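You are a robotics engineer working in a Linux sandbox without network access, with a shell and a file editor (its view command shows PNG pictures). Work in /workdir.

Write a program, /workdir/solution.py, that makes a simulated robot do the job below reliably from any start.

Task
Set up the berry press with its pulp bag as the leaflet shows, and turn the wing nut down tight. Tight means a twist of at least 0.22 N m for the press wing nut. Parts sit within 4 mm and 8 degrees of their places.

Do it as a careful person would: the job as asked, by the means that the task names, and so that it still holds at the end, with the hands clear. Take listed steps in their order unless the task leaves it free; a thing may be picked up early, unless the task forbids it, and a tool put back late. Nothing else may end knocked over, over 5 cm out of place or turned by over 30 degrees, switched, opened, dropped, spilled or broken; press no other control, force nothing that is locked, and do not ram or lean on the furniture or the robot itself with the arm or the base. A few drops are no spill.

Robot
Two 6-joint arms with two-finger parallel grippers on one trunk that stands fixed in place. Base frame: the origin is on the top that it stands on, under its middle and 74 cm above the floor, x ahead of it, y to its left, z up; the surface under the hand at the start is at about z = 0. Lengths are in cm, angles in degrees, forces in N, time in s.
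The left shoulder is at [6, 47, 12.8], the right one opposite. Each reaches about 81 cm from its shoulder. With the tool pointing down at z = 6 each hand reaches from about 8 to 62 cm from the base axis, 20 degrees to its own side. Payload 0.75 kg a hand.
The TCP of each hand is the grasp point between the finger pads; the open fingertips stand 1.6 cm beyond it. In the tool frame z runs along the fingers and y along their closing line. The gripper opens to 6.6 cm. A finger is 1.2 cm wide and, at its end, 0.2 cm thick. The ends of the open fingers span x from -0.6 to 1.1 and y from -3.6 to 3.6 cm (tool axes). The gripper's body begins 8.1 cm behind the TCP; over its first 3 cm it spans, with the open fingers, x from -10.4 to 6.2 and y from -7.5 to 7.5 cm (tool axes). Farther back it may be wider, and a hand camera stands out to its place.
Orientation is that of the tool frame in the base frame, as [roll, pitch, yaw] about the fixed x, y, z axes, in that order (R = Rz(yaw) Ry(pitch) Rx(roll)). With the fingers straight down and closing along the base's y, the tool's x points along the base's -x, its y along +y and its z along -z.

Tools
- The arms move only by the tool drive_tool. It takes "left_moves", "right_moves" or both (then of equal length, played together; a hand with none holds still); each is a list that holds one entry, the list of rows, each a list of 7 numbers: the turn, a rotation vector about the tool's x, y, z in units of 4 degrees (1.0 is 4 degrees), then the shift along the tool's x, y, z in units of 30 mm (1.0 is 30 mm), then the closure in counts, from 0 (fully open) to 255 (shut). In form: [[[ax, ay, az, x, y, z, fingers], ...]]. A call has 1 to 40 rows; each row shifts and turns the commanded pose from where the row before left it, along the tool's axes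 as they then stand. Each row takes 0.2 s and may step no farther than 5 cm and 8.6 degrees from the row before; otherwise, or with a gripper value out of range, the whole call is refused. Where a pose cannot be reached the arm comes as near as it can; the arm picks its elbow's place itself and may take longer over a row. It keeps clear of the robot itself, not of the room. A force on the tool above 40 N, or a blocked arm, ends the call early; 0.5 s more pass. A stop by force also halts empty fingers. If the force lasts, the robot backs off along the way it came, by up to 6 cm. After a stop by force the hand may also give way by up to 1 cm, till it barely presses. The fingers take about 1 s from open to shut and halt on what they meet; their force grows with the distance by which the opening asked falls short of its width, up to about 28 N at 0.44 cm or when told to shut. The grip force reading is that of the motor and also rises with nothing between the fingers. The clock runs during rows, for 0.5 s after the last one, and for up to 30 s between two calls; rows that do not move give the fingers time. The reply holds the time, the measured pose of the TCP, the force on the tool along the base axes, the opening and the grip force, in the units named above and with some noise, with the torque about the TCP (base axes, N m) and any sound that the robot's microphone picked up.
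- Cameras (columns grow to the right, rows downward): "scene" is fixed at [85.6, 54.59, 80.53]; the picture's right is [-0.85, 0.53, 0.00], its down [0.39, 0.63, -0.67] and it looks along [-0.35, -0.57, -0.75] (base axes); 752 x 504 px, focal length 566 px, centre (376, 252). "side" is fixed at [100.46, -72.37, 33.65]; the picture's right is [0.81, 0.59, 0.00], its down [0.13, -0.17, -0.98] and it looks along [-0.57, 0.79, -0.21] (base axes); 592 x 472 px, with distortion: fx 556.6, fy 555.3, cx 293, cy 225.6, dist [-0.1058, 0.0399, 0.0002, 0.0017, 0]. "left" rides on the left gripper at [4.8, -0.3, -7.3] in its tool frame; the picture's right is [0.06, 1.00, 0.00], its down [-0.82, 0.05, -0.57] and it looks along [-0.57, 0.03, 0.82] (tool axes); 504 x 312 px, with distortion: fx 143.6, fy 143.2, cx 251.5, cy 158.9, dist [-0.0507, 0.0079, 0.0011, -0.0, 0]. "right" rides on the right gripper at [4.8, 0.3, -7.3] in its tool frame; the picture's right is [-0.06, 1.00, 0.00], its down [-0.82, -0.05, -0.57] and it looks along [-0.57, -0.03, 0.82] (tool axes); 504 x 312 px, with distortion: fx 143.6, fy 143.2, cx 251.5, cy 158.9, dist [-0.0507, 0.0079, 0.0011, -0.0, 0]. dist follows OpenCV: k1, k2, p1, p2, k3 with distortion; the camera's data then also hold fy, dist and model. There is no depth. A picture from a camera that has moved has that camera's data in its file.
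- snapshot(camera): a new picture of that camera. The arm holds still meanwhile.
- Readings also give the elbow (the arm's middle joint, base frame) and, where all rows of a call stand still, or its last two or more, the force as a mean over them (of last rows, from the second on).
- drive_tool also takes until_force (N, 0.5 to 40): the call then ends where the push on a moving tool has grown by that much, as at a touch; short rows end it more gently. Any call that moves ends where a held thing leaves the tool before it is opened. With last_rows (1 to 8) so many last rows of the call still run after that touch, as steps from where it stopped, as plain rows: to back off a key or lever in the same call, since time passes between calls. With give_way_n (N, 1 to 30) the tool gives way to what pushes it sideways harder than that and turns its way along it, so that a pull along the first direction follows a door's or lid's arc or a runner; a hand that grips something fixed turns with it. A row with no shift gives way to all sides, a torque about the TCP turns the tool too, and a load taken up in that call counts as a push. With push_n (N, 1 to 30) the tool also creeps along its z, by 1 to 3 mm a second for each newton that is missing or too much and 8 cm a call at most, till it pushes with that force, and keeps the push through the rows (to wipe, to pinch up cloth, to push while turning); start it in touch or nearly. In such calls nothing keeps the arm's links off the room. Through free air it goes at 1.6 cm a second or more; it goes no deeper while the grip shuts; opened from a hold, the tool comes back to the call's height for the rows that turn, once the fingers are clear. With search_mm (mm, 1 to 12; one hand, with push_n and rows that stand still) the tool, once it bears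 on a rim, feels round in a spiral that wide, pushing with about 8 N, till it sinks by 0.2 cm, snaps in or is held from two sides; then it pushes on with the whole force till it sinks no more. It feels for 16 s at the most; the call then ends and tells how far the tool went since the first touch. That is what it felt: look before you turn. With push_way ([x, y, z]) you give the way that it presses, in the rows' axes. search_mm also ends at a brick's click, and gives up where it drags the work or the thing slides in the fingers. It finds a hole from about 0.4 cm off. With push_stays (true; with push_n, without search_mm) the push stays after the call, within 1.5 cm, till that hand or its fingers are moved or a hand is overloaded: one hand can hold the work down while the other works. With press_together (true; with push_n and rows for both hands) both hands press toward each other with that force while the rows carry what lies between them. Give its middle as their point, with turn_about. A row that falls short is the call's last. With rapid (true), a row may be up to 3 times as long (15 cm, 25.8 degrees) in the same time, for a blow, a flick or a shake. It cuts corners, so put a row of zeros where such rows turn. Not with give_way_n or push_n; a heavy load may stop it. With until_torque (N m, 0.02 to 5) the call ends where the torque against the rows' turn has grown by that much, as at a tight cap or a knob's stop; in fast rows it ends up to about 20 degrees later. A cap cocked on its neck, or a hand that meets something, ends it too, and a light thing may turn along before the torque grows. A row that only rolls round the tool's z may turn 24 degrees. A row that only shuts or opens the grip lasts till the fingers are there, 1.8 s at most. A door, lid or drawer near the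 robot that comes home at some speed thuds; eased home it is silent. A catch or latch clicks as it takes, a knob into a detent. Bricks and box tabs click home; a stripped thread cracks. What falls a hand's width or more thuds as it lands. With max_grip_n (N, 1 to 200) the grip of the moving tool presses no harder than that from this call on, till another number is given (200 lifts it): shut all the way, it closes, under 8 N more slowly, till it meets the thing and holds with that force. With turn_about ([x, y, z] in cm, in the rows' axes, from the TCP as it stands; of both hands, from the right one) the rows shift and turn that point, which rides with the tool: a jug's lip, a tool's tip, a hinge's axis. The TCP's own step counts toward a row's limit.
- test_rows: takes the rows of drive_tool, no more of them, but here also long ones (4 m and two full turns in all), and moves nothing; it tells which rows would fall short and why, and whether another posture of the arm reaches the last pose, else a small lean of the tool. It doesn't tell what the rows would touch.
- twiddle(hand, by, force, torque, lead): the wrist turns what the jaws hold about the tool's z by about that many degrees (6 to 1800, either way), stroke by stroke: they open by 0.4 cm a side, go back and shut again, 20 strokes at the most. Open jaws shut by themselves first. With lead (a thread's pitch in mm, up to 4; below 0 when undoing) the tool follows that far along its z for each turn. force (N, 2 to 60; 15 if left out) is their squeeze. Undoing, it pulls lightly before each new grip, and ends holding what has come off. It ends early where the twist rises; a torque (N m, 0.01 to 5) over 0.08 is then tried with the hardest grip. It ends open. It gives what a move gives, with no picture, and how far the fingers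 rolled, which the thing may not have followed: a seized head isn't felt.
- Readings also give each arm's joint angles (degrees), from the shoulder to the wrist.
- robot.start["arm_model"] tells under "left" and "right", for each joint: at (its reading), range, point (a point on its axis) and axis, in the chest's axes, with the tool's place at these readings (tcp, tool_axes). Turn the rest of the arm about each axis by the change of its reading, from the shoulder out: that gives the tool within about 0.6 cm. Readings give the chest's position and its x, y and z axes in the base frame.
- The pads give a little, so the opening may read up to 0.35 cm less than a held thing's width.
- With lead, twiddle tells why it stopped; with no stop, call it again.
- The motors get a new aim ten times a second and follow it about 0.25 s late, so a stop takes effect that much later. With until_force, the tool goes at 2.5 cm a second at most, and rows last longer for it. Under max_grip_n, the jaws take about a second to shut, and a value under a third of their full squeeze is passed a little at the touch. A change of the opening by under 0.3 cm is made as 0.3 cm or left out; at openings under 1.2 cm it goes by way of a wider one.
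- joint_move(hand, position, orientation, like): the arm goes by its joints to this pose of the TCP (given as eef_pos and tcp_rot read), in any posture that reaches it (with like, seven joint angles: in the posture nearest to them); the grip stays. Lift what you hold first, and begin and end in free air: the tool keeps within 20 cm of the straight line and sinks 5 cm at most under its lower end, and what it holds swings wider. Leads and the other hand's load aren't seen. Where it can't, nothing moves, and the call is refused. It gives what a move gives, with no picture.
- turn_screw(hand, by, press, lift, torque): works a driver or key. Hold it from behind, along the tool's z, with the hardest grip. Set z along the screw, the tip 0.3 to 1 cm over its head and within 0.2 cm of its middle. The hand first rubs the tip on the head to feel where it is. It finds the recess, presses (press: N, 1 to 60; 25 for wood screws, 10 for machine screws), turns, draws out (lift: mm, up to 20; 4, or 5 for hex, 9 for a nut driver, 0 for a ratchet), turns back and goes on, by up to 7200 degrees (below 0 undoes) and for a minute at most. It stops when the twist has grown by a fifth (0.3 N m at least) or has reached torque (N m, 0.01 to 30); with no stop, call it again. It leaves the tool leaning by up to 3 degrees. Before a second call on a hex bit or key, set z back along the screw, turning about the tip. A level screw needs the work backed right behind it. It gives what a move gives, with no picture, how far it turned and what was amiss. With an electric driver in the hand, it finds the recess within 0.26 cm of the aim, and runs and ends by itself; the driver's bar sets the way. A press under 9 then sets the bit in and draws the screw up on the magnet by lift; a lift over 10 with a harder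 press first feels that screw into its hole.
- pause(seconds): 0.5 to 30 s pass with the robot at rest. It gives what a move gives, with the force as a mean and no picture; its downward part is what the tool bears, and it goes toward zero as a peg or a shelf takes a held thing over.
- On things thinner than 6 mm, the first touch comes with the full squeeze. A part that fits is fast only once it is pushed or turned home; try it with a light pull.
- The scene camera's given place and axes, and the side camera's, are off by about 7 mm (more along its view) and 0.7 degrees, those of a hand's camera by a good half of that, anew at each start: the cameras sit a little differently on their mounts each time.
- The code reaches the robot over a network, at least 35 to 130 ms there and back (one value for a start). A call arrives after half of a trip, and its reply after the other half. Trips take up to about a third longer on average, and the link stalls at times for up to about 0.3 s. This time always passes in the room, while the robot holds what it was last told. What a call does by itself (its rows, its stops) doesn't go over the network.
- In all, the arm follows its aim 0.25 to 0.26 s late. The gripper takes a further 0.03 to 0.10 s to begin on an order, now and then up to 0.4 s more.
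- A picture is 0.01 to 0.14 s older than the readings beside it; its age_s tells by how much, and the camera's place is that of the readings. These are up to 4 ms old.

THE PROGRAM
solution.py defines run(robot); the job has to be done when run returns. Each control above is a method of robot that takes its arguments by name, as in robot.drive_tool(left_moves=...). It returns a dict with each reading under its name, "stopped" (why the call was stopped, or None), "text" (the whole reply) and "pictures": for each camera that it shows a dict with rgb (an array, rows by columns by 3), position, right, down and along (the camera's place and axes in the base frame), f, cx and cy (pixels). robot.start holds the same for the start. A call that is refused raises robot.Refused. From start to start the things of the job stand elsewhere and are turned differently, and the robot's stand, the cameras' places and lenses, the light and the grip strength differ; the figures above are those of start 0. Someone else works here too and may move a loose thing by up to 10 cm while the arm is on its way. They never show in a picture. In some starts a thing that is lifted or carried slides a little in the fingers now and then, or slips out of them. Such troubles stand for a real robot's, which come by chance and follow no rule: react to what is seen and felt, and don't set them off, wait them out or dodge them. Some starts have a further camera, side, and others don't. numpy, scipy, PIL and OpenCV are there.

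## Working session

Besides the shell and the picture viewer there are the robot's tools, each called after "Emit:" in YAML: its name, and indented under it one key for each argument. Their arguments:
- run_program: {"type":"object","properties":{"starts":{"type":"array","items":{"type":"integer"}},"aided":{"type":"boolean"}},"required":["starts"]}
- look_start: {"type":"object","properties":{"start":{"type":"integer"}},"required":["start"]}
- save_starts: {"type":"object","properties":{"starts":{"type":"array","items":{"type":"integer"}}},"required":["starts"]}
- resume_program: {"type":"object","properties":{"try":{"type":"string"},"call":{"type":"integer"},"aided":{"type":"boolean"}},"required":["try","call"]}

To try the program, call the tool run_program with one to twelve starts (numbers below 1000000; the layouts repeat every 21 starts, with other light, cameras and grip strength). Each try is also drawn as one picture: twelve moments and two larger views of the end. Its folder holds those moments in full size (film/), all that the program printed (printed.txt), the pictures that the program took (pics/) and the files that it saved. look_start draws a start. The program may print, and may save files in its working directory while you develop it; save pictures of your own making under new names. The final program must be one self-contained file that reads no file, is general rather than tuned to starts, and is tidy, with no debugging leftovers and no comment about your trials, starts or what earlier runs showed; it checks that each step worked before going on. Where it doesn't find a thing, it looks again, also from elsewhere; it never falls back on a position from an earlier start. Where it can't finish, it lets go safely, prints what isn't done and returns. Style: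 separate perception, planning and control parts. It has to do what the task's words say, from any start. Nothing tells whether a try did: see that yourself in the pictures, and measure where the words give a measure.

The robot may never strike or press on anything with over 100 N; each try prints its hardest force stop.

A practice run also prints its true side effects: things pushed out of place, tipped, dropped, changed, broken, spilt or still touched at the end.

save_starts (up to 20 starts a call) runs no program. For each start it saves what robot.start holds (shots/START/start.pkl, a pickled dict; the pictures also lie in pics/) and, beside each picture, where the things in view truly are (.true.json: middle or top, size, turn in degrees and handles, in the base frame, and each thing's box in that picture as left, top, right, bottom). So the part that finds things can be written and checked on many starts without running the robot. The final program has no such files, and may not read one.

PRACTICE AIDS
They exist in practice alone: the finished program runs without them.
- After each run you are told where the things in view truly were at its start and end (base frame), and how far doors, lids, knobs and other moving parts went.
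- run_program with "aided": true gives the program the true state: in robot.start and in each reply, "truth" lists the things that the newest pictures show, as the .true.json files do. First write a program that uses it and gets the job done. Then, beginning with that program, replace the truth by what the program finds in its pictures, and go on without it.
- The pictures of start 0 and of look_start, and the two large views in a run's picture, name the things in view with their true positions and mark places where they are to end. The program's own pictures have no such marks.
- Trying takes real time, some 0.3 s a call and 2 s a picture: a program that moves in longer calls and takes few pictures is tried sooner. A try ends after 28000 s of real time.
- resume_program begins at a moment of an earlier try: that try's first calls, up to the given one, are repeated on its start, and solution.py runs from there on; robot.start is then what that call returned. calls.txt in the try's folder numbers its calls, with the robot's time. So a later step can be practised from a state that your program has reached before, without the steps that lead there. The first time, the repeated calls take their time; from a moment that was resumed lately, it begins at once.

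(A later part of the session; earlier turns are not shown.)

```bash
cd /workdir && cat src/d0_control.py
```

```text
# =============================================================================
# Control: servoing an arm whose joints sag and stick
# =============================================================================

SHUT = 255


class Setback(Exception):
    """A step went wrong in a way that a new look and another try may mend."""


def sag(q):
    """How far the arm's own weight turns each joint (degrees)."""
    s, c = np.sin(np.radians(q)), np.cos(np.radians(q))
    level, steep = np.sin(np.radians(q[1] + q[2])), -np.cos(np.radians(q[1] + q[2]))
    hand = level * c[4] - steep * s[4] * c[3]
    return np.array([0, 0.17 * c[1] + 0.85 * s[1] + 0.45 * level + 0.2 * hand, 0.75 * level + 0.2 * hand,
                     -0.5 * level * s[4] * s[3], 0.5 * (level * c[4] * c[3] - steep * s[4]), 0])


class Arm:
    """Each joint is aimed beyond where it is wanted, by a learned lead for either way of turning."""

    FRICTION = np.array([0.22, 0.72, 0.48, 0.2, 0.15, 0.36])

    def __init__(self, robot, world, side):
        self.robot, self.world, self.side, self.hand = robot, world, side, world.hands[side]
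        self.closure = 0
        self.start_afresh()

    def start_afresh(self):
        """Want the arm where it is, and forget what was commanded and learned."""
        linkage = self.hand.linkage
        self.wanted, self.ways, self.aim = np.clip(self.hand.q, linkage.LOW, linkage.HIGH), np.zeros(6), None
        self.leads = self.unloaded = np.outer((-1, 1), self.FRICTION)

    def aim_for(self, q):
        self.ways = np.clip(self.ways + 7 * (q - self.wanted), -1, 1)
        self.wanted = q
        lead = self.leads.mean(0) + self.ways * (self.leads[1] - self.leads[0]) / 2
        return self.hand.linkage.forward(q - sag(q) + lead)

    def synchronise(self):
        """Set the robot's commanded pose, from which all rows count, to where the arm is."""
        self.aim = self.aim_for(self.wanted)
        with suppress(self.robot.Refused):
            self.world.take(self.robot.joint_move(
                hand=self.side, position=self.aim[:3, 3].tolist(), like=self.hand.angles,
                orientation=Rotation.from_matrix(self.aim[:3, :3]).as_euler("xyz", degrees=True).tolist()))

    def drive(self, path, **options):
        """Pass through wanted joint angles, a row for each."""
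        if self.aim is None:
            self.synchronise()
        rows, postures = [], []
        for q in path:
            for aim in line_between(self.aim, self.aim_for(q), 4.8, 8.4):
                step = twist_between(SAME, inv(self.aim) @ aim)
                rows.append(np.r_[np.degrees(step[3:]) / 4, step[:3] / 3, self.closure].round(6).tolist())
                postures.append(q)
                self.aim = aim
        for first in range(0, len(rows), 40):
            try:
                reply = self.robot.drive_tool(**{self.side + "_moves": [rows[first:first + 40]]}, **options)
            except self.robot.Refused as refusal:
                self.start_afresh()
                raise Setback(f"a move of the {self.side} arm was refused") from refusal
            self.world.take(reply)
            self.check(reply, self.hand.linkage.forward(postures[first:first + 40][-1]))

    def check(self, reply, T):
        """Make sure that the arm has followed its rows and still has what it held."""
        astray = "out of reach" in reply["text"] or np.greater(gap_between(T, self.hand.read), (3.5, 20)).any()
        if reply["stopped"] or astray:
            self.start_afresh()
        if "left the tool" in str(reply["stopped"]) or self.closure == SHUT and self.hand.width < 0.25:
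            self.world.lose(self.hand)
            raise Setback(f"the {self.side} hand is empty")
        if reply["stopped"] or astray:
            raise Setback(f"the {self.side} arm didn't get where it was sent")

    def learn(self, q, gain=0.35):
        """Correct the leads by how far the joints have ended from q, as far as that shows at the tool."""
        error = self.hand.q - q
        J = self.hand.linkage.jacobian(q) * np.repeat((1, 6), 3)[:, None]
        telling = J.T @ np.linalg.solve(J @ J.T + 0.1 ** 2 * np.eye(6), J @ error)
        self.leads = self.leads - gain * telling * (0.65 + np.outer((-0.35, 0.35), self.ways))
        half = np.clip((self.leads[1] - self.leads[0]) / 2, 0.5 * self.FRICTION, 1.4 * self.FRICTION)
        self.leads = np.clip(self.leads.mean(0), -1.5, 1.5) + np.outer((-1, 1), half)
        self.wanted = self.wanted + telling

    def travel(self, q):
        """Go to a posture by a clear route."""
        stops = Room(self.world, self.hand).route(self.hand.q, q, self.hand.width)
        if stops is None:
            raise Setback(f"the {self.side} arm has no clear route")
        legs = [(a, b) for a, b in zip(stops, stops[1:]) if not np.allclose(a, b)]
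        self.drive([q for leg in legs for q in joint_line(*leg, 2.2, eased=True)])

    def glide(self, T, step=0.6):
        """Take the tool straight to a true pose."""
        self.drive([self.hand.joints_for(P) for P in line_between(self.hand.tool(self.wanted), T, step)])

    def settle(self, T, point=PINCH, tolerance=0.08):
        """In free air, correct the tool until a point of it is where it would be with the tool at T."""
        misses = []
        for attempt in range(10):
            misses.append(np.linalg.norm((apply(self.hand.tool(), point) - apply(T, point)) * (1, 1, 0.6)))
            if misses[-1] < tolerance * 1.07 ** attempt:
                break
            if attempt >= 4 and min(misses[-4:]) > 0.4:
                self.leads = self.unloaded
                self.relax()
                raise Setback(f"the {self.side} hand is blocked")
            self.learn(self.wanted)
            self.glide(T)

    def bring(self, thing, T, tolerance):
        """Take a held part straight to a pose."""
        self.glide(T @ inv(thing.place.T))
        self.settle(T @ inv(thing.place.T), thing.place.T[:3, 3], tolerance)

    def back_away(self):
        """Rise off whatever the fingertips may touch, then draw back."""
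        start = self.hand.tool()
        self.glide(shifted(start, 0.5 * UP))
        self.glide(shifted(backed_off(start, BACK_OFF / 2), BACK_OFF / 2 * UP))

    def is_ready(self):
        return np.abs(self.hand.q - ready_posture(self.hand)).max() < 4

    def relax(self):
        """Stop pressing on whatever the hand touches."""
        self.wanted, self.ways = self.hand.q, np.zeros(6)
        self.drive([self.wanted])

    def descend(self, T):
        """Lower the tool onto a pose, keeping it on its line, until it is there or something holds it up."""
        start = wanted = height = self.hand.tool()[2, 3] - T[2, 3]
        stalls = 0
        while height > 0.12 and stalls < 2:
            wanted = max(wanted - (0.25 if min(start - height, height) < 1.0 else 0.7), height - 0.7)
            self.learn(self.hand.joints_for(shifted(T, height * UP)))
            self.glide(shifted(T, wanted * UP), 0.4)
            before, height = height, self.hand.tool()[2, 3] - T[2, 3]
            stalls = stalls + 1 if before - height < 0.05 and height - wanted > 0.4 else 0
        return height

    def open(self, width):
        loaded, self.closure = self.closure == SHUT, round(SHUT * max(1 - width / WIDEST, 0))
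        self.drive([self.wanted])
        if loaded:
            self.leads = self.unloaded

    def close(self, force):
        self.closure, self.unloaded = SHUT, self.leads
        self.drive([self.wanted] * 2, max_grip_n=force)
```

```bash
cd /workdir && cat src/e0_task.py
```

```text
# =============================================================================
# Task: the leaflet's steps
# =============================================================================

MOST_TRIES = 12
# Twists on the nut in N m. The hand may read more than the nut gets, so the last two exceed what is asked for.
TOUCHING, BITING, SNUG, FIRM = 0.05, 0.12, 0.33, 0.42
# Tolerances for a part's misfit.
ARRIVED, SEATED, ASKEW = np.array([(0.25, 0.22, 3.5, 3), (0.31, 0.27, 4, 5), (1.5, 0.3, 5, 25)])
LOOKOUTS = ((48, 14, 30), (34, 44, 24), (52, 42, 22))
NUDGES = [np.zeros(3)] * 2 + [rot("z", 137 * k)[:, 0] * (0.12 + 0.02 * k) for k in range(9)]


def goal_of(transfer):
    return transfer.support.T @ transfer.target


def is_at_target(transfer, tolerance):
    return (misfit(transfer.thing.kind, transfer.thing.T, goal_of(transfer)) < tolerance).all()


def is_outdated(transfer):
    """Whether a part sits so differently in the fingers that its way has to be planned anew."""
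    hold = transfer.thing.place.T
    has_slid = np.greater(gap_between(pose(PINCH), hold @ transfer.grip.tool @ pose(PINCH)), (0.4, 9)).any()
    return has_slid or not transfer.hand.reaches(goal_of(transfer) @ inv(hold))


def is_tight(twists):
    """Whether the twists of a stroke have become firm, or have stayed snug for a good while."""
    return np.mean(twists[-2:]) > FIRM or np.sum(np.greater(twists, SNUG)) >= 8


class Job:
    def __init__(self, robot):
        self.world = World(robot)
        self.arms = {hand: Arm(robot, self.world, side) for side, hand in self.world.hands.items()}
        self.tight = False

    def get_ready(self):
        """Move the hands out of the way, and find the board and all that is on it."""
        for hand, arm in self.arms.items():
            arm.drive(joint_line(hand.q, ready_posture(hand), 2.2, eased=True))
        if not any(self.world.discover(camera) for camera in 3 * list(self.world.stands)):
            raise Setback("the board is out of sight")
        self.calibrate()
        self.world.forget_parts()
        self.world.survey()

    def calibrate(self):
        """Learn the errors of each waiting hand anew: its camera's from the fingers, the arm's from the things."""
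        for hand, arm in self.arms.items():
            if arm.is_ready() and not self.world.held_by(hand):
                hand.forget_errors()
                shots = []
                for opening in (1.6, 4.0, WIDEST):
                    arm.open(opening)
                    shots.insert(0, (self.world.view(arm.side), hand.bodies(True)))
                self.world.find_mount(hand, shots)
                self.world.find_camera(shots[0][0])

    def views(self, arm):
        return [self.world.view(camera) for camera in (arm.side, *self.world.stands)]

    def look(self, arm, blurs=MEDIUM):
        return self.world.update(self.views(arm), blurs)

    def look_around(self, things):
        """Look for some things from other places too, until they are found."""
        for lookout, (hand, arm) in itertools.product(LOOKOUTS, self.arms.items()):
            if all(thing.known for thing in things):
                return
            with suppress(Setback):
                arm.travel(ready_posture(hand, *lookout))
                self.world.survey()
            self.withdraw()

    def seat_of(self, thing, tolerance=SEATED):
        """The seat in which a part sits, or None."""
        T = inv(self.world.base.T) @ thing.T
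        if thing.kind is NUT:
            seats = [flat_pose(0, 0, np.clip(T[2, 3], NUT_HOME, THREAD_TOP), yaw_of(T))]
        else:
            seats = thing.kind.seats
        fitting = [seat for seat in seats if (misfit(thing.kind, T, seat) < tolerance).all()]
        return fitting[0] if thing.known and fitting else None

    def free_seats(self, thing):
        taken = [id(self.seat_of(other, ASKEW)) for other in self.world.stack() if other is not thing]
        return [seat for seat in thing.kind.seats if id(seat) not in taken]

    def grasp(self, transfer):
        """Close a hand on a part, looking at it on the way in."""
        world, thing, hand, arm = self.world, transfer.thing, transfer.hand, self.arms[transfer.hand]
        thing.place.T = thing.place.T @ transfer.twin

        def approach(back):
            return backed_off(thing.T @ skewed(transfer.grip.tool, transfer.skew), back)

        arm.open(transfer.opening)
        arm.travel(hand.joints_for(approach(BACK_OFF)))
        if not world.confirm(thing, self.views(arm)):
            raise Setback(f"the {thing.kind.name} isn't where it was")
        if not hand.reaches(approach(0.0)):
            raise Setback(f"the {thing.kind.name} needs another grip")
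        arm.glide(approach(2.0))
        arm.settle(approach(2.0), tolerance=0.15)
        world.update([world.view(arm.side)])
        arm.glide(approach(0.0), 0.4)
        arm.settle(approach(0.0), tolerance=0.1)
        arm.close(thing.kind.squeeze)
        if not -0.5 < hand.width - transfer.grip.width < 0.5 + abs(transfer.skew) / 25:
            raise Setback(f"the fingers closed badly on the {thing.kind.name}")
        if thing.kind is BLOCK and (hand.width > BLOCK_GAUGE) != (transfer.grip.width > BLOCK_GAUGE):
            thing.place.T = rolled_over(thing.place.T)
        holds = [inv(hand.tool()) @ swung(thing.T, apply(hand.tool(), PINCH), yielded)
                 for yielded in np.linspace(transfer.skew, 0, 1 + abs(transfer.skew) // 7)]
        world.put(thing, holds[0], spread(0.2, 3), hand)
        world.find_in_hand(thing, [world.view(arm.side)], holds)

    def move(self, transfer):
        """Take a part to its target. One that is only askew there is slid into line without being lifted."""
        if transfer.thing.holder is not transfer.hand:
            self.grasp(transfer)
        if is_at_target(transfer, ASKEW):
            self.align(transfer)
        else:
            self.lift(transfer.thing)
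            transfer = self.carry(transfer)
            self.lower(transfer)
        self.release(transfer)

    def lift(self, thing):
        arm = self.arms[thing.holder]
        arm.glide(shifted(arm.hand.tool(), rise_from(self.world, thing.kind, thing.T) * UP))
        self.world.find_in_hand(thing, self.views(arm))

    def carry(self, transfer):
        """Bring a held part over its target, planning anew where it slides. Returns the transfer that got it there."""
        world, thing = self.world, transfer.thing
        for _ in range(6):
            arm = self.arms[transfer.hand]
            if not is_outdated(transfer):
                rise = 0 if transfer.sequel else rise_from(world, thing.kind, goal_of(transfer))
                arm.travel(arm.hand.joints_for(shifted(goal_of(transfer), rise * UP) @ inv(thing.place.T)))
                world.find_in_hand(thing, self.views(arm))
            if is_outdated(transfer) or not (world.stack() or world.confirm(world.base, self.views(arm))):
                transfer = self.plan([thing])
            elif transfer.sequel:
                transfer = transfer.sequel
                self.grasp(transfer)
                arm.open(arm.hand.width + 1.0)
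                arm.glide(backed_off(arm.hand.tool()))
                arm.travel(ready_posture(arm.hand))
                world.find_in_hand(thing, self.views(self.arms[transfer.hand]))
            else:
                return transfer
        raise Setback(f"the {thing.kind.name} keeps sliding in the fingers")

    def lower(self, transfer):
        """Lower a held part onto its target. Where it catches, lift it a little, look and aim anew."""
        world, thing, arm = self.world, transfer.thing, self.arms[transfer.hand]
        height = top = rise_from(world, thing.kind, goal_of(transfer)) - 1.0
        arm.bring(thing, shifted(goal_of(transfer), (top + 0.3) * UP), 0.12)
        self.look(arm)
        leads_in_free_air = arm.leads
        for nudge in NUDGES:
            arm.leads = leads_in_free_air
            entry = shifted(way_in(Room(world, arm.hand, thing), thing.mesh, goal_of(transfer), height), nudge)
            arm.bring(thing, shifted(entry, height * UP), 0.05)
            if arm.descend(entry @ inv(thing.place.T)) < 0.25:
                self.align(transfer)
            world.jostle()
            world.find_in_hand(thing, self.views(arm))
            if is_at_target(transfer, ARRIVED):
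                return
            height = min(max(thing.T[2, 3] - goal_of(transfer)[2, 3], 0) + 0.5, top + 1)
        raise Setback(f"the {thing.kind.name} doesn't go down")

    def align(self, transfer):
        thing = transfer.thing
        goal = min(alike(thing.kind, goal_of(transfer)), key=lambda T: gap_between(T, thing.T)[1])
        self.arms[transfer.hand].bring(thing, shifted(goal, 0.05 * UP), 0.07)

    def release(self, transfer):
        world, thing, arm = self.world, transfer.thing, self.arms[transfer.hand]
        arm.open(arm.hand.width + 0.7)
        if transfer.support is world.base:
            world.put(thing, transfer.target @ inv(poise(thing.kind)), spread(0.2, 3), world.base)
        else:
            world.lay(thing, goal_of(transfer), 0.3, 4)
        world.jostle()
        arm.back_away()
        self.look(arm)

    def plan(self, things, whim=0.0, direct=True):
        """The best transfer for one of some like parts."""
        def best():
            return min(filter(None, transfers), key=lambda transfer: transfer.cost, default=None)

        seen, transfers = [thing for thing in things if thing.known], []
        for berth in (WIDE_BERTH, NARROW_BERTH):
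            planners = [TransferPlanner(self.world, thing, self.free_seats(thing), whim, berth) for thing in seen]
            transfers += [planner.solve(direct) for planner in planners]
            if direct and not (best() and best().cost < AWKWARD + whim):
                transfers += [planner.solve_in_air() for planner in planners]
            if best() and best().cost < DEAD_END:
                break
        if not best():
            raise Setback(f"the {things[0].kind.name} is out of {'reach' if seen else 'sight'}")
        return best()

    def play(self):
        """How far the nut still has to go down."""
        return self.world.nut.place.T[2, 3] - NUT_HOME

    def follow_nut(self, arm, turned_by):
        self.world.jostle()
        self.world.find_nut_on_rod(self.views(arm), turned_by)
        if not self.world.nut_is_threaded:
            raise Setback("the nut isn't on its thread")

    def stroke(self, arm, fork, idle):
        """Turn the nut until the hand's roll runs out or the nut is tight. Returns whether it is tight."""
        hand, roll = arm.hand, fork.entry()
        arm.drive(joint_line(arm.wanted, hand.joints_for(fork.tool(roll, fork.BACK)), 2.0, eased=True))
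        arm.settle(fork.tool(roll, fork.BACK), tolerance=0.2)
        arm.glide(fork.tool(roll))
        arm.settle(fork.tool(roll), tolerance=0.15)
        twists = [0.0, 0.0]
        while roll < fork.LAST_ROLL and not is_tight(twists):
            step = 2 if twists[-1] > BITING else 6 if self.play() < 0.22 else 28
            if twists[-1] < TOUCHING:  # under load the hand has to yield to the wings, or it drags the press
                arm.learn(arm.wanted + (hand.q - arm.wanted) * np.eye(6)[5], 0.2)
            rolls = np.linspace(roll, min(roll + step, fork.LAST_ROLL), 3 + step // 12)[1:]
            arm.drive([hand.joints_for(fork.tool(roll)) for roll in rolls])
            roll = rolls[-1]
            idle.append(hand.twist)
            twists.append(hand.twist - np.median(idle))
        arm.glide(fork.tool(roll - 15))
        arm.glide(fork.tool(roll - 15, fork.BACK))
        self.follow_nut(arm, max(roll - fork.SLACK - fork.entry(), 0))
        return is_tight(twists)

    def tighten(self):
        fork, idle = Fork(self.world), []
        arm = self.arms[fork.hand]
        arm.open(fork.OPENING)
        arm.travel(fork.hand.joints_for(fork.tool(fork.entry(), fork.BACK)))
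        self.follow_nut(arm, 0)
        for _ in range(20):
            tight = self.stroke(arm, fork, idle)
            if tight and self.play() > 0.3:
                raise Setback("the nut binds before it is down")
            if tight:
                self.tight = True
                return

    def recover(self):
        """After a setback: put down what is held, and draw an empty hand away from whatever it is near."""
        for hand, arm in self.arms.items():
            thing = self.world.held_by(hand)
            if thing:
                with suppress(Setback):
                    self.lift(thing)
                    transfer = self.carry(self.plan([thing], direct=False))
                    self.lower(transfer)
                    self.release(transfer)
            elif not arm.is_ready():
                with suppress(Setback):
                    arm.open(hand.width + 0.7 * (arm.closure == SHUT))
                    arm.back_away()

    def withdraw(self):
        """Bring the empty hands back to where they wait."""
        for hand, arm in self.arms.items():
            for attempt in range(3):
                if not arm.is_ready() and not self.world.held_by(hand):
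                    with suppress(Setback):
                        if attempt:
                            arm.back_away()
                        arm.travel(ready_posture(hand))
                        arm.open(WIDEST)

    def let_go(self):
        """Set down whatever is still held, right below the hand."""
        for hand, arm in self.arms.items():
            if self.world.held_by(hand):
                with suppress(Setback):
                    arm.descend(shifted(hand.tool(), -apply(hand.tool(), PINCH) * UP))
                self.world.lose(hand)
        self.recover()
        self.withdraw()

    def undone(self):
        """The parts that aren't in their seats, in order. Covered ones show less, so they are judged more leniently."""
        def tolerance(thing):
            return SEATED * (1 + sum(thing not in self.world.stack(layers) for layers in (1, 2)) / 3)

        things = [thing for kind in STEPS for thing in self.world.all(kind)]
        return [thing for thing in things if self.seat_of(thing, tolerance(thing)) is None]

    def next_step(self):
        """A name for what comes next, and the action, which takes the number of earlier tries at it."""
        loose, stack = self.undone(), self.world.stack()
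        if not loose or NUT not in (thing.kind for thing in loose):
            return "tighten the nut", lambda tries: self.tighten()
        kind = loose[0].kind
        if stack and STEPS.index(stack[-1].kind) > STEPS.index(kind):
            return f"take off the {stack[-1].kind.name}", partial(self.handle, stack[-1:], False)
        return f"seat the {kind.name}", partial(self.handle, [thing for thing in loose if thing.kind is kind], True)

    def handle(self, things, direct, tries):
        """Move one of some like parts on by one leg of its way. After some tries, vary the choice of ways."""
        self.look_around([self.world.base, self.world.leaflet] + things)
        if not (self.world.base.known and self.world.leaflet.known):
            raise Setback("the press or its leaflet is out of sight")
        self.move(self.plan(things, 0.2 * max(tries - 2, 0), direct))

    def work(self):
        """Follow the leaflet, always taking up the first step that isn't done."""
        tries, setbacks = Counter(), 0
        self.get_ready()
        while not self.tight:
            name, action = self.next_step()
            if tries[name] == MOST_TRIES:
                raise Setback(f"couldn't {name}")
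            try:
                action(tries[name])
                setbacks = 0
            except Setback as setback:
                print("Setback:", setback)
                setbacks += 1
                self.recover()
            tries[name] += 1
            self.withdraw()
            if setbacks and setbacks % 3 == 0:
                self.calibrate()
            self.world.survey()


def run(robot):
    job = Job(robot)
    try:
        job.work()
    except Exception as reason:  # whatever ends the work, the hands have to let go and clear off
        print("Giving up:", reason)
        job.let_go()
    left = [f"the {thing.kind.name} isn't in its place" for thing in job.undone()]
    if not job.tight:
        left.append("the nut isn't tight")
    print("Not done: " + "; ".join(left) if left else "The press is set up and its wing nut is tight.")
```

```bash
cd /workdir && cat logger.py build.py lw.py mv.py; sed -n 1,280p src/a0_geometry.py
```

```text
class Logged:
    """Development only: records every call and reply."""
    def __init__(s,robot):
        s._r=robot; s.start=robot.start; s.Refused=robot.Refused; s._log=[]; s.n=-1; s.truth=[]; s._add('start',{},robot.start)
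    def _add(s,name,k,r):
        d={a:b for a,b in r.items() if a not in('pictures','text')}; s.n+=1; d['n']=s.n
        if r.get('stopped') or 'out of reach' in str(r.get('text')) or 'sound' in str(r.get('text')) or 'hear' in str(r.get('text')): d['text']=r['text']
        if r.get('truth'): s.truth=r['truth']
        if name not in('snapshot','start'): d.pop('truth',None)
        d['pictures']={c:{a:(b if a!='rgb' else cv2.imencode('.jpg',b,[cv2.IMWRITE_JPEG_QUALITY,90,cv2.IMWRITE_JPEG_SAMPLING_FACTOR,cv2.IMWRITE_JPEG_SAMPLING_FACTOR_444])[1]) for a,b in p.items()} for c,p in r.get('pictures',{}).items()}
        s._log.append((name,k,d))
    def note(s,tag,**k): s._log.append(('note',tag,dict(k,n=s.n)))
    def __getattr__(s,name):
        def call(**k):
            r=getattr(s._r,name)(**k); s._add(name,k,r); return r
        return call
    def save(s):
        import pickle
        pickle.dump(s._log,open('log.pkl','wb'))
_run=run; _print=print; LOG=[None]
def print(*a):
    t=' '.join(str(x) for x in a); _print(f'[{LOG[0].n}]',t); LOG[0].note('print',text=t)
def say(*a): LOG[0].note('print',text=' '.join(str(x) for x in a))
def _hook(cls,name,after=None,before=None):
    f=getattr(cls,name)
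    def g(self,*a,**k):
        if before: before(self,*a,**k)
        r=f(self,*a,**k)
        if after: after(self,r,*a,**k)
        return r
    setattr(cls,name,g)
def _view(w,v,camera): v.n=LOG[0].n; v.camera=camera
def _update(w,m,views,*a,**k):
    LOG[0].note('look',views=[(v.n,v.camera,v.T) for v in views],things=[(t.T,t.known,getattr(t.holder,'side',None),m.get(t)) for t in w.things],hands={s:(h.tool(),h.width) for s,h in w.hands.items()})
def _drive(a,r,*x,**k):
    LOG[0].note('drive',side=a.side,want=a.hand.tool(a.wanted),tool=a.hand.tool(),leads=a.leads.copy(),held=[t.T for t in a.world.things if t.holder is a.hand])
_hook(World,'view',_view); _hook(World,'update',_update); _hook(Arm,'drive',_drive)
for _n in [n for n in vars(Job) if n in ('grasp','carry','survey','recover','release','lower','tighten')]:
    _hook(Job,_n,before=lambda s,*a,_n=_n,**k: say(_n,*[x.kind.name for x in a[:2] if isinstance(x,Thing)],*[f'{x.thing.kind.name} {x.hand.side} cost {x.cost:.1f} skew {x.skew} {x.support.kind.name}{" AIR"*bool(x.sequel)} lean {180-tilt_of(x.target@x.grip.tool):.0f}' for x in a if isinstance(x,Transfer)]))
_hook(Job,'stroke',lambda j,r,*a: say('stroke',bool(r),'z',round(apply(inv(j.world.base.T),a[1].nut.T[:3,3])[2],2)))
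def run(robot):
    np.set_printoptions(precision=2,suppress=True,linewidth=190,legacy='1.25')
    LOG[0]=robot=Logged(robot)
    try: _run(robot)
    except Exception as e:
        import traceback
        print('CRASH',repr(e)[:300],[f'{f.name}:{f.lineno}' for f in traceback.extract_tb(e.__traceback__) if f.name!='g'][-5:])
    finally: robot.save()
def _find0(w,t,*a): t._was=(t.T,t.known)
def _find1(w,r,t,views,m=0):
    d=gap_between(t._was[0],t.T)
    if len(views)>1 and np.any(t._was[0]!=SAME) and LOG[0].n>24: (print if d[0]>1.5 or not t.known else say)(' find',t.kind.name,t.known,f'was {m:.2f} moved {d[0]:.1f}',np.round(apply(inv(w.base.T),t.T[:3,3]),1),'tilt',round(tilt_of(t.T)))
_hook(World,'find',_find1,_find0)
def _dump(w,t,views,m=0):
    import pickle
    if len(views)<2 or LOG[0].n<=24 or len(DUMPS)>14: return
    K={id(k):n for n,k in globals().items() if isinstance(k,Kind)}; K.update({id(k.mesh):n+'.mesh' for n,k in globals().items() if isinstance(k,Kind)}); K[id(w.robot)]='None'
    K.update({id(k):n for n,k in globals().items() if n in('World','Thing','Hand','Belief','Unknown','View','Linkage')})
    class P(pickle.Pickler):
        def persistent_id(s,o): return K.get(id(o))
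    DUMPS.append(1); P(open(f'find_{LOG[0].n}_{t.kind.name}.pkl','wb')).dump((w,t,views,m,[d['truth'] for _,k,d in LOG[0]._log[-12:] if d.get('truth')]))
DUMPS=[]; _hook(World,'find',before=_dump)
def _find2(w,r,t,views,m=0):
    us=[u for _,k,d in LOG[0]._log[-12:] for u in d.get('truth') or [] if t.kind.name in u['name']]
    if us and len(views)>1 and t.kind.seats and (m<.3 and LOG[0].n>24 or r<.45):
        c=apply(t.T,t.mesh.centre); u=min(us,key=lambda u:np.linalg.norm(c-u['centre'])); print(f"    match {r:.2f} err {np.linalg.norm(c-u['centre']):.1f} true tilt {u['tilt']} z {u['centre'][2]}")
_hook(World,'find',_find2)
import sys,glob
s=''.join(open(f).read() for f in sorted(glob.glob('src/*.py')))
if 'final' not in sys.argv:
    for f in sys.argv[1:]: s+='\n\n'+open(f).read()
    s+=open('logger.py').read()
compile(s,'solution.py','exec'); open('solution.py','w').write(s)
"""lw.py prefixes: for each lowering onto the press: lean, looks needed, error of the part against the base at first look"""
from dev import *
KINDS=[t.kind for t in World(Still(0)).things]; R={}
class TT:
    def __init__(s,k,T): s.kind,s.mesh,s.T=k,k.mesh,T
for run in sorted(f for p in sys.argv[1:] for f in glob.glob(f'runs/{p}*')):
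    try: L=loadlog(os.path.basename(run))
    except Exception: continue
    cur=None; truth=[]; seen=set()
    for name,k,d in L:
        if name=='snapshot' and k['camera']=='scene' and d.get('truth'): truth=d['truth']
        if k=='print':
            w=d['text'].split()
            if w[0] in('lower','release','recover'): cur=None
            if w[0]=='lower' and 'base' in w and (w[1] not in seen or w[1] in('plate','block')): cur=[int(w[-1]),0,None,run[14:]]; R.setdefault(w[1],[]).append(cur); seen.add(w[1])
        if k=='look' and cur:
            cur[1]+=1
            if cur[2] is None:
                for kind,(T,known,holder,m) in zip(KINDS,d['things']):
                    if holder:
                        try: cur[2]=np.hypot(*(error(TT(kind,T),truth)[:2]-error(TT(BASE,d['things'][1][0]),truth)[:2]))
                        except Exception: cur[2]=np.nan
for n,r in R.items():
    o=''
    for a,b in ((0,25),(25,33),(33,42),(42,50),(50,58),(58,180)):
        x=[c for c in r if a<=c[0]<b and c[2] is not None]
        if x: o+=f" | {a}-{b}: n{len(x)} tries {np.mean([c[1]-1 for c in x]):.1f} err {np.nanmedian([c[2] for c in x]):.2f}/{np.nanmax([c[2] for c in x]):.2f}"
    print(n,o)
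"""mv.py prefix [min]: when base, leaflet and loose things that aren't handled moved"""
from dev import *
lim=float(sys.argv[2]) if len(sys.argv)>2 else .25
for run in sorted(glob.glob(f'runs/{sys.argv[1]}*')):
    L=loadlog(os.path.basename(run)); old=None; last=''; n0=0; o=[]; cur=''
    for name,k,d in L:
        if k=='print' and not d['text'].startswith(('survey',' find')):
            last=' '.join(d['text'].split()[:3]); cur=d['text'].split()[1] if d['text'].startswith('grasp') else cur
        if name=='snapshot' and k['camera']=='scene' and d.get('truth'):
            T=[u for u in d['truth'] if NAMES[u['name']]]
            for u in T if old else []:
                vs=[v for v in old if v['name']==u['name']]; n=NAMES[u['name']]
                if len(vs)!=1+(n in('plate','block')) or n==cur or n not in('base','leaflet') and u['centre'][2]>4.6: continue
                v=min(vs,key=lambda v:np.linalg.norm(np.subtract(u['centre'],v['centre']))); g=np.linalg.norm(np.subtract(u['centre'],v['centre'])); y=wrap(u['yaw']-v['yaw'])
                if g>lim or abs(y)>1.5*lim/.25: o.append(f"{n0}-{d['n']} [{last}] {n} {g:.1f}/{y:.0f}")
            old=T; n0=d['n']
    print(run[5:],'; '.join(o))
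"""Assemble the berry press and tighten its wing nut.

Geometry    poses, the shapes of the kit, the arms' kinematics
Perception  one Kalman filter for arms, cameras and parts, fed by edges in the pictures
Planning    grips and routes that are in reach and keep clear of everything
Control     servoing of the soft joints, and the guarded moves built on it
Task        the leaflet's steps, each one checked and repeated where needed
"""
import itertools
from collections import Counter, namedtuple
from contextlib import suppress
from dataclasses import dataclass
from functools import lru_cache, partial, reduce

import cv2
import numpy as np
from scipy.spatial import cKDTree
from scipy.spatial.transform import Rotation

# =============================================================================
# Geometry: poses are 4 x 4 matrices, lengths are cm
# =============================================================================

UP = np.array([0.0, 0.0, 1.0])
DOWN = np.diag([-1.0, 1.0, -1.0])
SAME = np.eye(4)


def rot(axis, degrees):
    c, s = np.cos(np.radians(degrees)), np.sin(np.radians(degrees))
    if axis == "x":
        return np.array([[1, 0, 0], [0, c, -s], [0, s, c]])
    if axis == "y":
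        return np.array([[c, 0, s], [0, 1, 0], [-s, 0, c]])
    return np.array([[c, -s, 0], [s, c, 0], [0, 0, 1]])


def pose(position=(0, 0, 0), axes=SAME[:3, :3]):
    T = np.eye(4)
    T[:3, :3], T[:3, 3] = axes, position
    return T


def turn(axis, degrees):
    return pose(axes=rot(axis, degrees))


def flat_pose(x, y, z, yaw=0.0):
    return pose((x, y, z), rot("z", yaw))


def inv(T):
    return pose(-T[:3, :3].T @ T[:3, 3], T[:3, :3].T)


def apply(T, points):
    return np.asarray(points, float) @ T[:3, :3].T + T[:3, 3]


def shifted(T, shift):
    return pose(T[:3, 3] + shift, T[:3, :3])


def exp_rot(vector):
    return cv2.Rodrigues(np.asarray(vector, float))[0]


def log_rot(axes):
    return Rotation.from_matrix(axes).as_rotvec()


def moved(T, twist):
    """T shifted by twist[:3] and turned about its own origin by twist[3:] (outer axes, rad)."""
    return pose(T[:3, 3] + twist[:3], exp_rot(twist[3:]) @ T[:3, :3])


def twist_between(A, B):
    """The twist that takes pose A to pose B."""
    return np.r_[B[:3, 3] - A[:3, 3], log_rot(B[:3, :3] @ A[:3, :3].T)]


def gap_between(A, B):
    """How far two poses are apart: (cm, degrees)."""
    cosine = (np.sum(A[:3, :3] * B[:3, :3]) - 1) / 2
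    return np.linalg.norm(B[:3, 3] - A[:3, 3]), np.degrees(np.arccos(np.clip(cosine, -1, 1)))


def line_between(A, B, step, angle=4.0):
    """Poses on the straight way from A (left out) to B."""
    twist, n = twist_between(A, B), int(np.max(np.divide(gap_between(A, B), (step, angle)))) + 1
    return [moved(A, twist * k / n) for k in range(1, n + 1)]


def swung(T, centre, degrees):
    """T turned about the upright axis through a point."""
    return pose(centre, rot("z", degrees)) @ shifted(T, -np.asarray(centre))


def unit(vectors):
    vectors = np.asarray(vectors, float)
    return vectors / (np.linalg.norm(vectors, axis=-1, keepdims=True) + 1e-12)


def heading(vector):
    return np.degrees(np.arctan2(vector[1], vector[0]))


def yaw_of(T):
    return heading(T[:3, 0])


def tilt_of(T):
    return np.degrees(np.arccos(np.clip(T[2, 2], -1, 1)))


def wrap(degrees, period=360.0):
    return (degrees + period / 2) % period - period / 2


def lean_axes(towards, lean):
    """Tool axes with the fingers leaning by `lean` from straight down towards a heading."""
    return rot("z", towards) @ rot("y", -lean) @ DOWN


def triangulate(outline):
    """Ear clipping of a simple anticlockwise polygon."""
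    def bend(a, b, c):
        return (b[0] - a[0]) * (c[1] - a[1]) - (b[1] - a[1]) * (c[0] - a[0])

    def is_ear(ear):
        a, b, c = (outline[i] for i in ear)
        return bend(a, b, c) > 1e-9 and not any(
            min(bend(a, b, outline[i]), bend(b, c, outline[i]), bend(c, a, outline[i])) > -1e-9
            for i in left if i not in ear)

    left, triangles = list(range(len(outline))), []
    while len(left) > 2:
        triangles.append(next(filter(is_ear, ((left[k - 2], left[k - 1], left[k]) for k in range(len(left))))))
        left.remove(triangles[-1][1])
    return triangles


def outline_distance(outline, u, v):
    """Signed distance of flat points from a polygon."""
    corners = np.asarray(outline, float)
    su, sv = (np.roll(corners, -1, 0) - corners).T
    du, dv = u[:, None] - corners[:, 0], v[:, None] - corners[:, 1]
    along = np.clip((du * su + dv * sv) / (su * su + sv * sv), 0, 1)
    crossings = (((dv < 0) != (dv < sv)) & ((su * dv > sv * du) == (sv > 0))).sum(1)
    return np.sqrt(((du - along * su) ** 2 + (dv - along * sv) ** 2).min(1)) * (1 - 2 * (crossings % 2))


Solid = namedtuple("Solid", "points faces stuff distance")


def prism(outline, low, high, stuff, place=SAME):
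    """An anticlockwise outline in xy, raised from z = low to z = high."""
    def distance(points):
        x, y, z = apply(inv(place), points).T
        side, end = outline_distance(outline, x, y), np.maximum(low - z, z - high)
        return np.hypot(np.maximum(side, 0), np.maximum(end, 0)) + np.minimum(np.maximum(side, end), 0)

    n, caps = len(outline), triangulate(outline)
    faces = [t[::-1] for t in caps] + [tuple(i + n for i in t) for t in caps]
    for i in range(n):
        j = (i + 1) % n
        faces += [(i, j, j + n), (i, j + n, i + n)]
    return Solid(apply(place, [(x, y, z) for z in (low, high) for x, y in outline]), np.array(faces), stuff, distance)


def box(x0, x1, y0, y1, z0, z1, stuff, place=SAME):
    return prism([(x0, y0), (x1, y0), (x1, y1), (x0, y1)], z0, z1, stuff, place)


def upright_prism(outline, y0, y1, stuff):
    """An anticlockwise outline in xz, reaching from y = y0 to y = y1."""
    return prism(outline, -y1, -y0, stuff, turn("x", 90))


def turned(profile, stuff, sides=24, place=SAME):
    """A solid of revolution about z from a closed anticlockwise (radius, z) profile."""
    def distance(points):
        x, y, z = apply(inv(place), points).T
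        return outline_distance(profile, np.hypot(x, y), z)

    angles = np.arange(sides) * 2 * np.pi / sides
    grow = 1 + (np.pi / sides) ** 2 / 3
    corners = [(grow * r * np.cos(a), grow * r * np.sin(a), z) for r, z in profile for a in angles]
    faces = []
    for i, k in itertools.product(range(len(profile)), range(sides)):
        j = (i + 1) % len(profile)
        a, b, c, d = (row * sides + (col % sides if profile[row][0] else 0)
                      for row, col in ((i, k), (i, k + 1), (j, k + 1), (j, k)))
        faces += [t for t in ((a, b, c), (a, c, d)) if len(set(t)) == 3]
    return Solid(apply(place, corners), np.array(faces), stuff, distance)


def tube(inner, outer, low, high, stuff, sides=24, place=SAME):
    return turned([(inner, low), (outer, low), (outer, high), (inner, high)], stuff, sides, place)


class Mesh:
    """Solids as triangles, with the edges that a picture can show and points spread over the skin."""

    def __init__(self, *solids, smooth=False):
        self.solids = solids
        starts = np.cumsum([0] + [len(s.points) for s in solids])
        self.points = np.vstack([s.points for s in solids])
        self.faces = np.vstack([s.faces + k for s, k in zip(solids, starts)])
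        self.stuff = np.concatenate([[s.stuff] * len(s.faces) for s in solids])
        a, b, c = self.points[self.faces].transpose(1, 0, 2)
        spans = np.cross(b - a, c - a)
        self.normals = unit(spans)
        self.offsets = (self.normals * a).sum(1)
        face_of = {(t[k - 1], t[k]): i for i, t in enumerate(self.faces.tolist()) for k in range(3)}
        edges = np.array([(i, j, f, face_of[j, i]) for (i, j), f in face_of.items() if i < j and (j, i) in face_of])
        bend = (self.normals[edges[:, 2]] * self.normals[edges[:, 3]]).sum(1)
        self.edges = edges[bend < 0.9999]
        self.sharp = bend[bend < 0.9999] < (-1 if smooth else 0.78)
        self.centre = (self.points.min(0) + self.points.max(0)) / 2
        self.half = self.points.max(0) - self.centre
        self.radius = np.linalg.norm(self.points - self.centre, axis=1).max()
        area = np.cumsum(np.linalg.norm(spans, axis=1))
        self.skin_faces = np.searchsorted(area, (np.arange(300) + 0.5) / 300 * area[-1])
        shares = np.random.default_rng(0).dirichlet([1, 1, 1], 300)
        self.skin = (self.points[self.faces[self.skin_faces]] * shares[:, :, None]).sum(1)

    def distance(self, points):
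        """Signed distance of points in the mesh's axes; a lower bound for those over 2.5 cm away."""
        result = np.linalg.norm(np.maximum(np.abs(points - self.centre) - self.half, 0), axis=1)
        near = result < 2.5
        if near.any():
            result[near] = np.min([solid.distance(points[near]) for solid in self.solids], 0)
        return result


class Linkage:
    """An arm's kinematics. Joints in degrees: waist, shoulder, elbow, forearm roll, wrist, hand roll."""

    UPPER, FOREARM, HAND = np.array([6.0, 0.0, 30.0]), 30.0, 20.0
    TOOL = pose((HAND, 0, 0), rot("y", 90))
    LOW = np.array([-170, -70, 20, -168, 12, -168])
    HIGH = np.array([170, 66, 165, 168, 122, 168])

    def __init__(self, shoulder):
        self.shoulder = np.asarray(shoulder, float)

    def links(self, q):
        return [pose(self.shoulder, rot("z", q[0])), turn("y", q[1]), pose(self.UPPER, rot("y", q[2] - 90)),
                pose((self.FOREARM, 0, 0), rot("x", q[3])), turn("y", q[4]), turn("x", q[5]) @ self.TOOL]

    def forward(self, q):
        return reduce(np.matmul, self.links(q))

    def inverse(self, T):
        """Joints for a tool pose or an array of them; beyond reach the arm comes out stretched."""
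        x, y, z = np.moveaxis(T[..., :3, 3] - self.HAND * T[..., :3, 2] - self.shoulder, -1, 0)
        upper, crank = np.linalg.norm(self.UPPER), np.arctan2(self.UPPER[0], self.UPPER[2])
        cosine = (x * x + y * y + z * z - upper ** 2 - self.FOREARM ** 2) / (2 * upper * self.FOREARM)
        bend, waist = np.arccos(np.clip(cosine, -1, 1)), np.arctan2(y, x)
        rise = np.arctan2(z, np.hypot(x, y)) + np.arctan2(np.sin(bend), upper / self.FOREARM + np.cos(bend))
        cw, sw, cp, sp = np.cos(waist), np.sin(waist), np.cos(bend - rise), np.sin(bend - rise)
        forearm = np.stack([cw * cp, sw * cp, -sp, -sw, cw, 0 * cw, cw * sp, sw * sp, cp], -1)
        M = forearm.reshape(x.shape + (3, 3)) @ T[..., :3, :3] @ self.TOOL[:3, :3].T
        return np.degrees(np.stack([waist, np.pi / 2 - crank - rise, bend + crank,
                                    np.arctan2(M[..., 1, 0], -M[..., 2, 0]), np.arccos(np.clip(M[..., 0, 0], -1, 1)),
                                    np.arctan2(M[..., 0, 1], M[..., 0, 2])], -1))

    def jacobian(self, q):
        """The tool's twist for one degree at each joint."""
        return np.column_stack([twist_between(self.forward(q), self.forward(q + step)) for step in np.eye(6)])

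    def allows(self, q, margin=0.0):
        return ((q >= self.LOW + margin) & (q <= self.HIGH - margin)).all(-1)

    def strain(self, q):
        """A cost for postures: it grows towards the joints' ends and is infinite close to them."""
        room = np.minimum(q - self.LOW, self.HIGH - q)
        cost = (np.maximum(1 - room / [20, 20, 35, 80, 25, 40], 0) ** 2).sum(-1) + np.abs(q[..., 3]) / 400
        return np.where((room > [2, 3, 8, 6, 3, 6]).all(-1), cost, np.inf)
```

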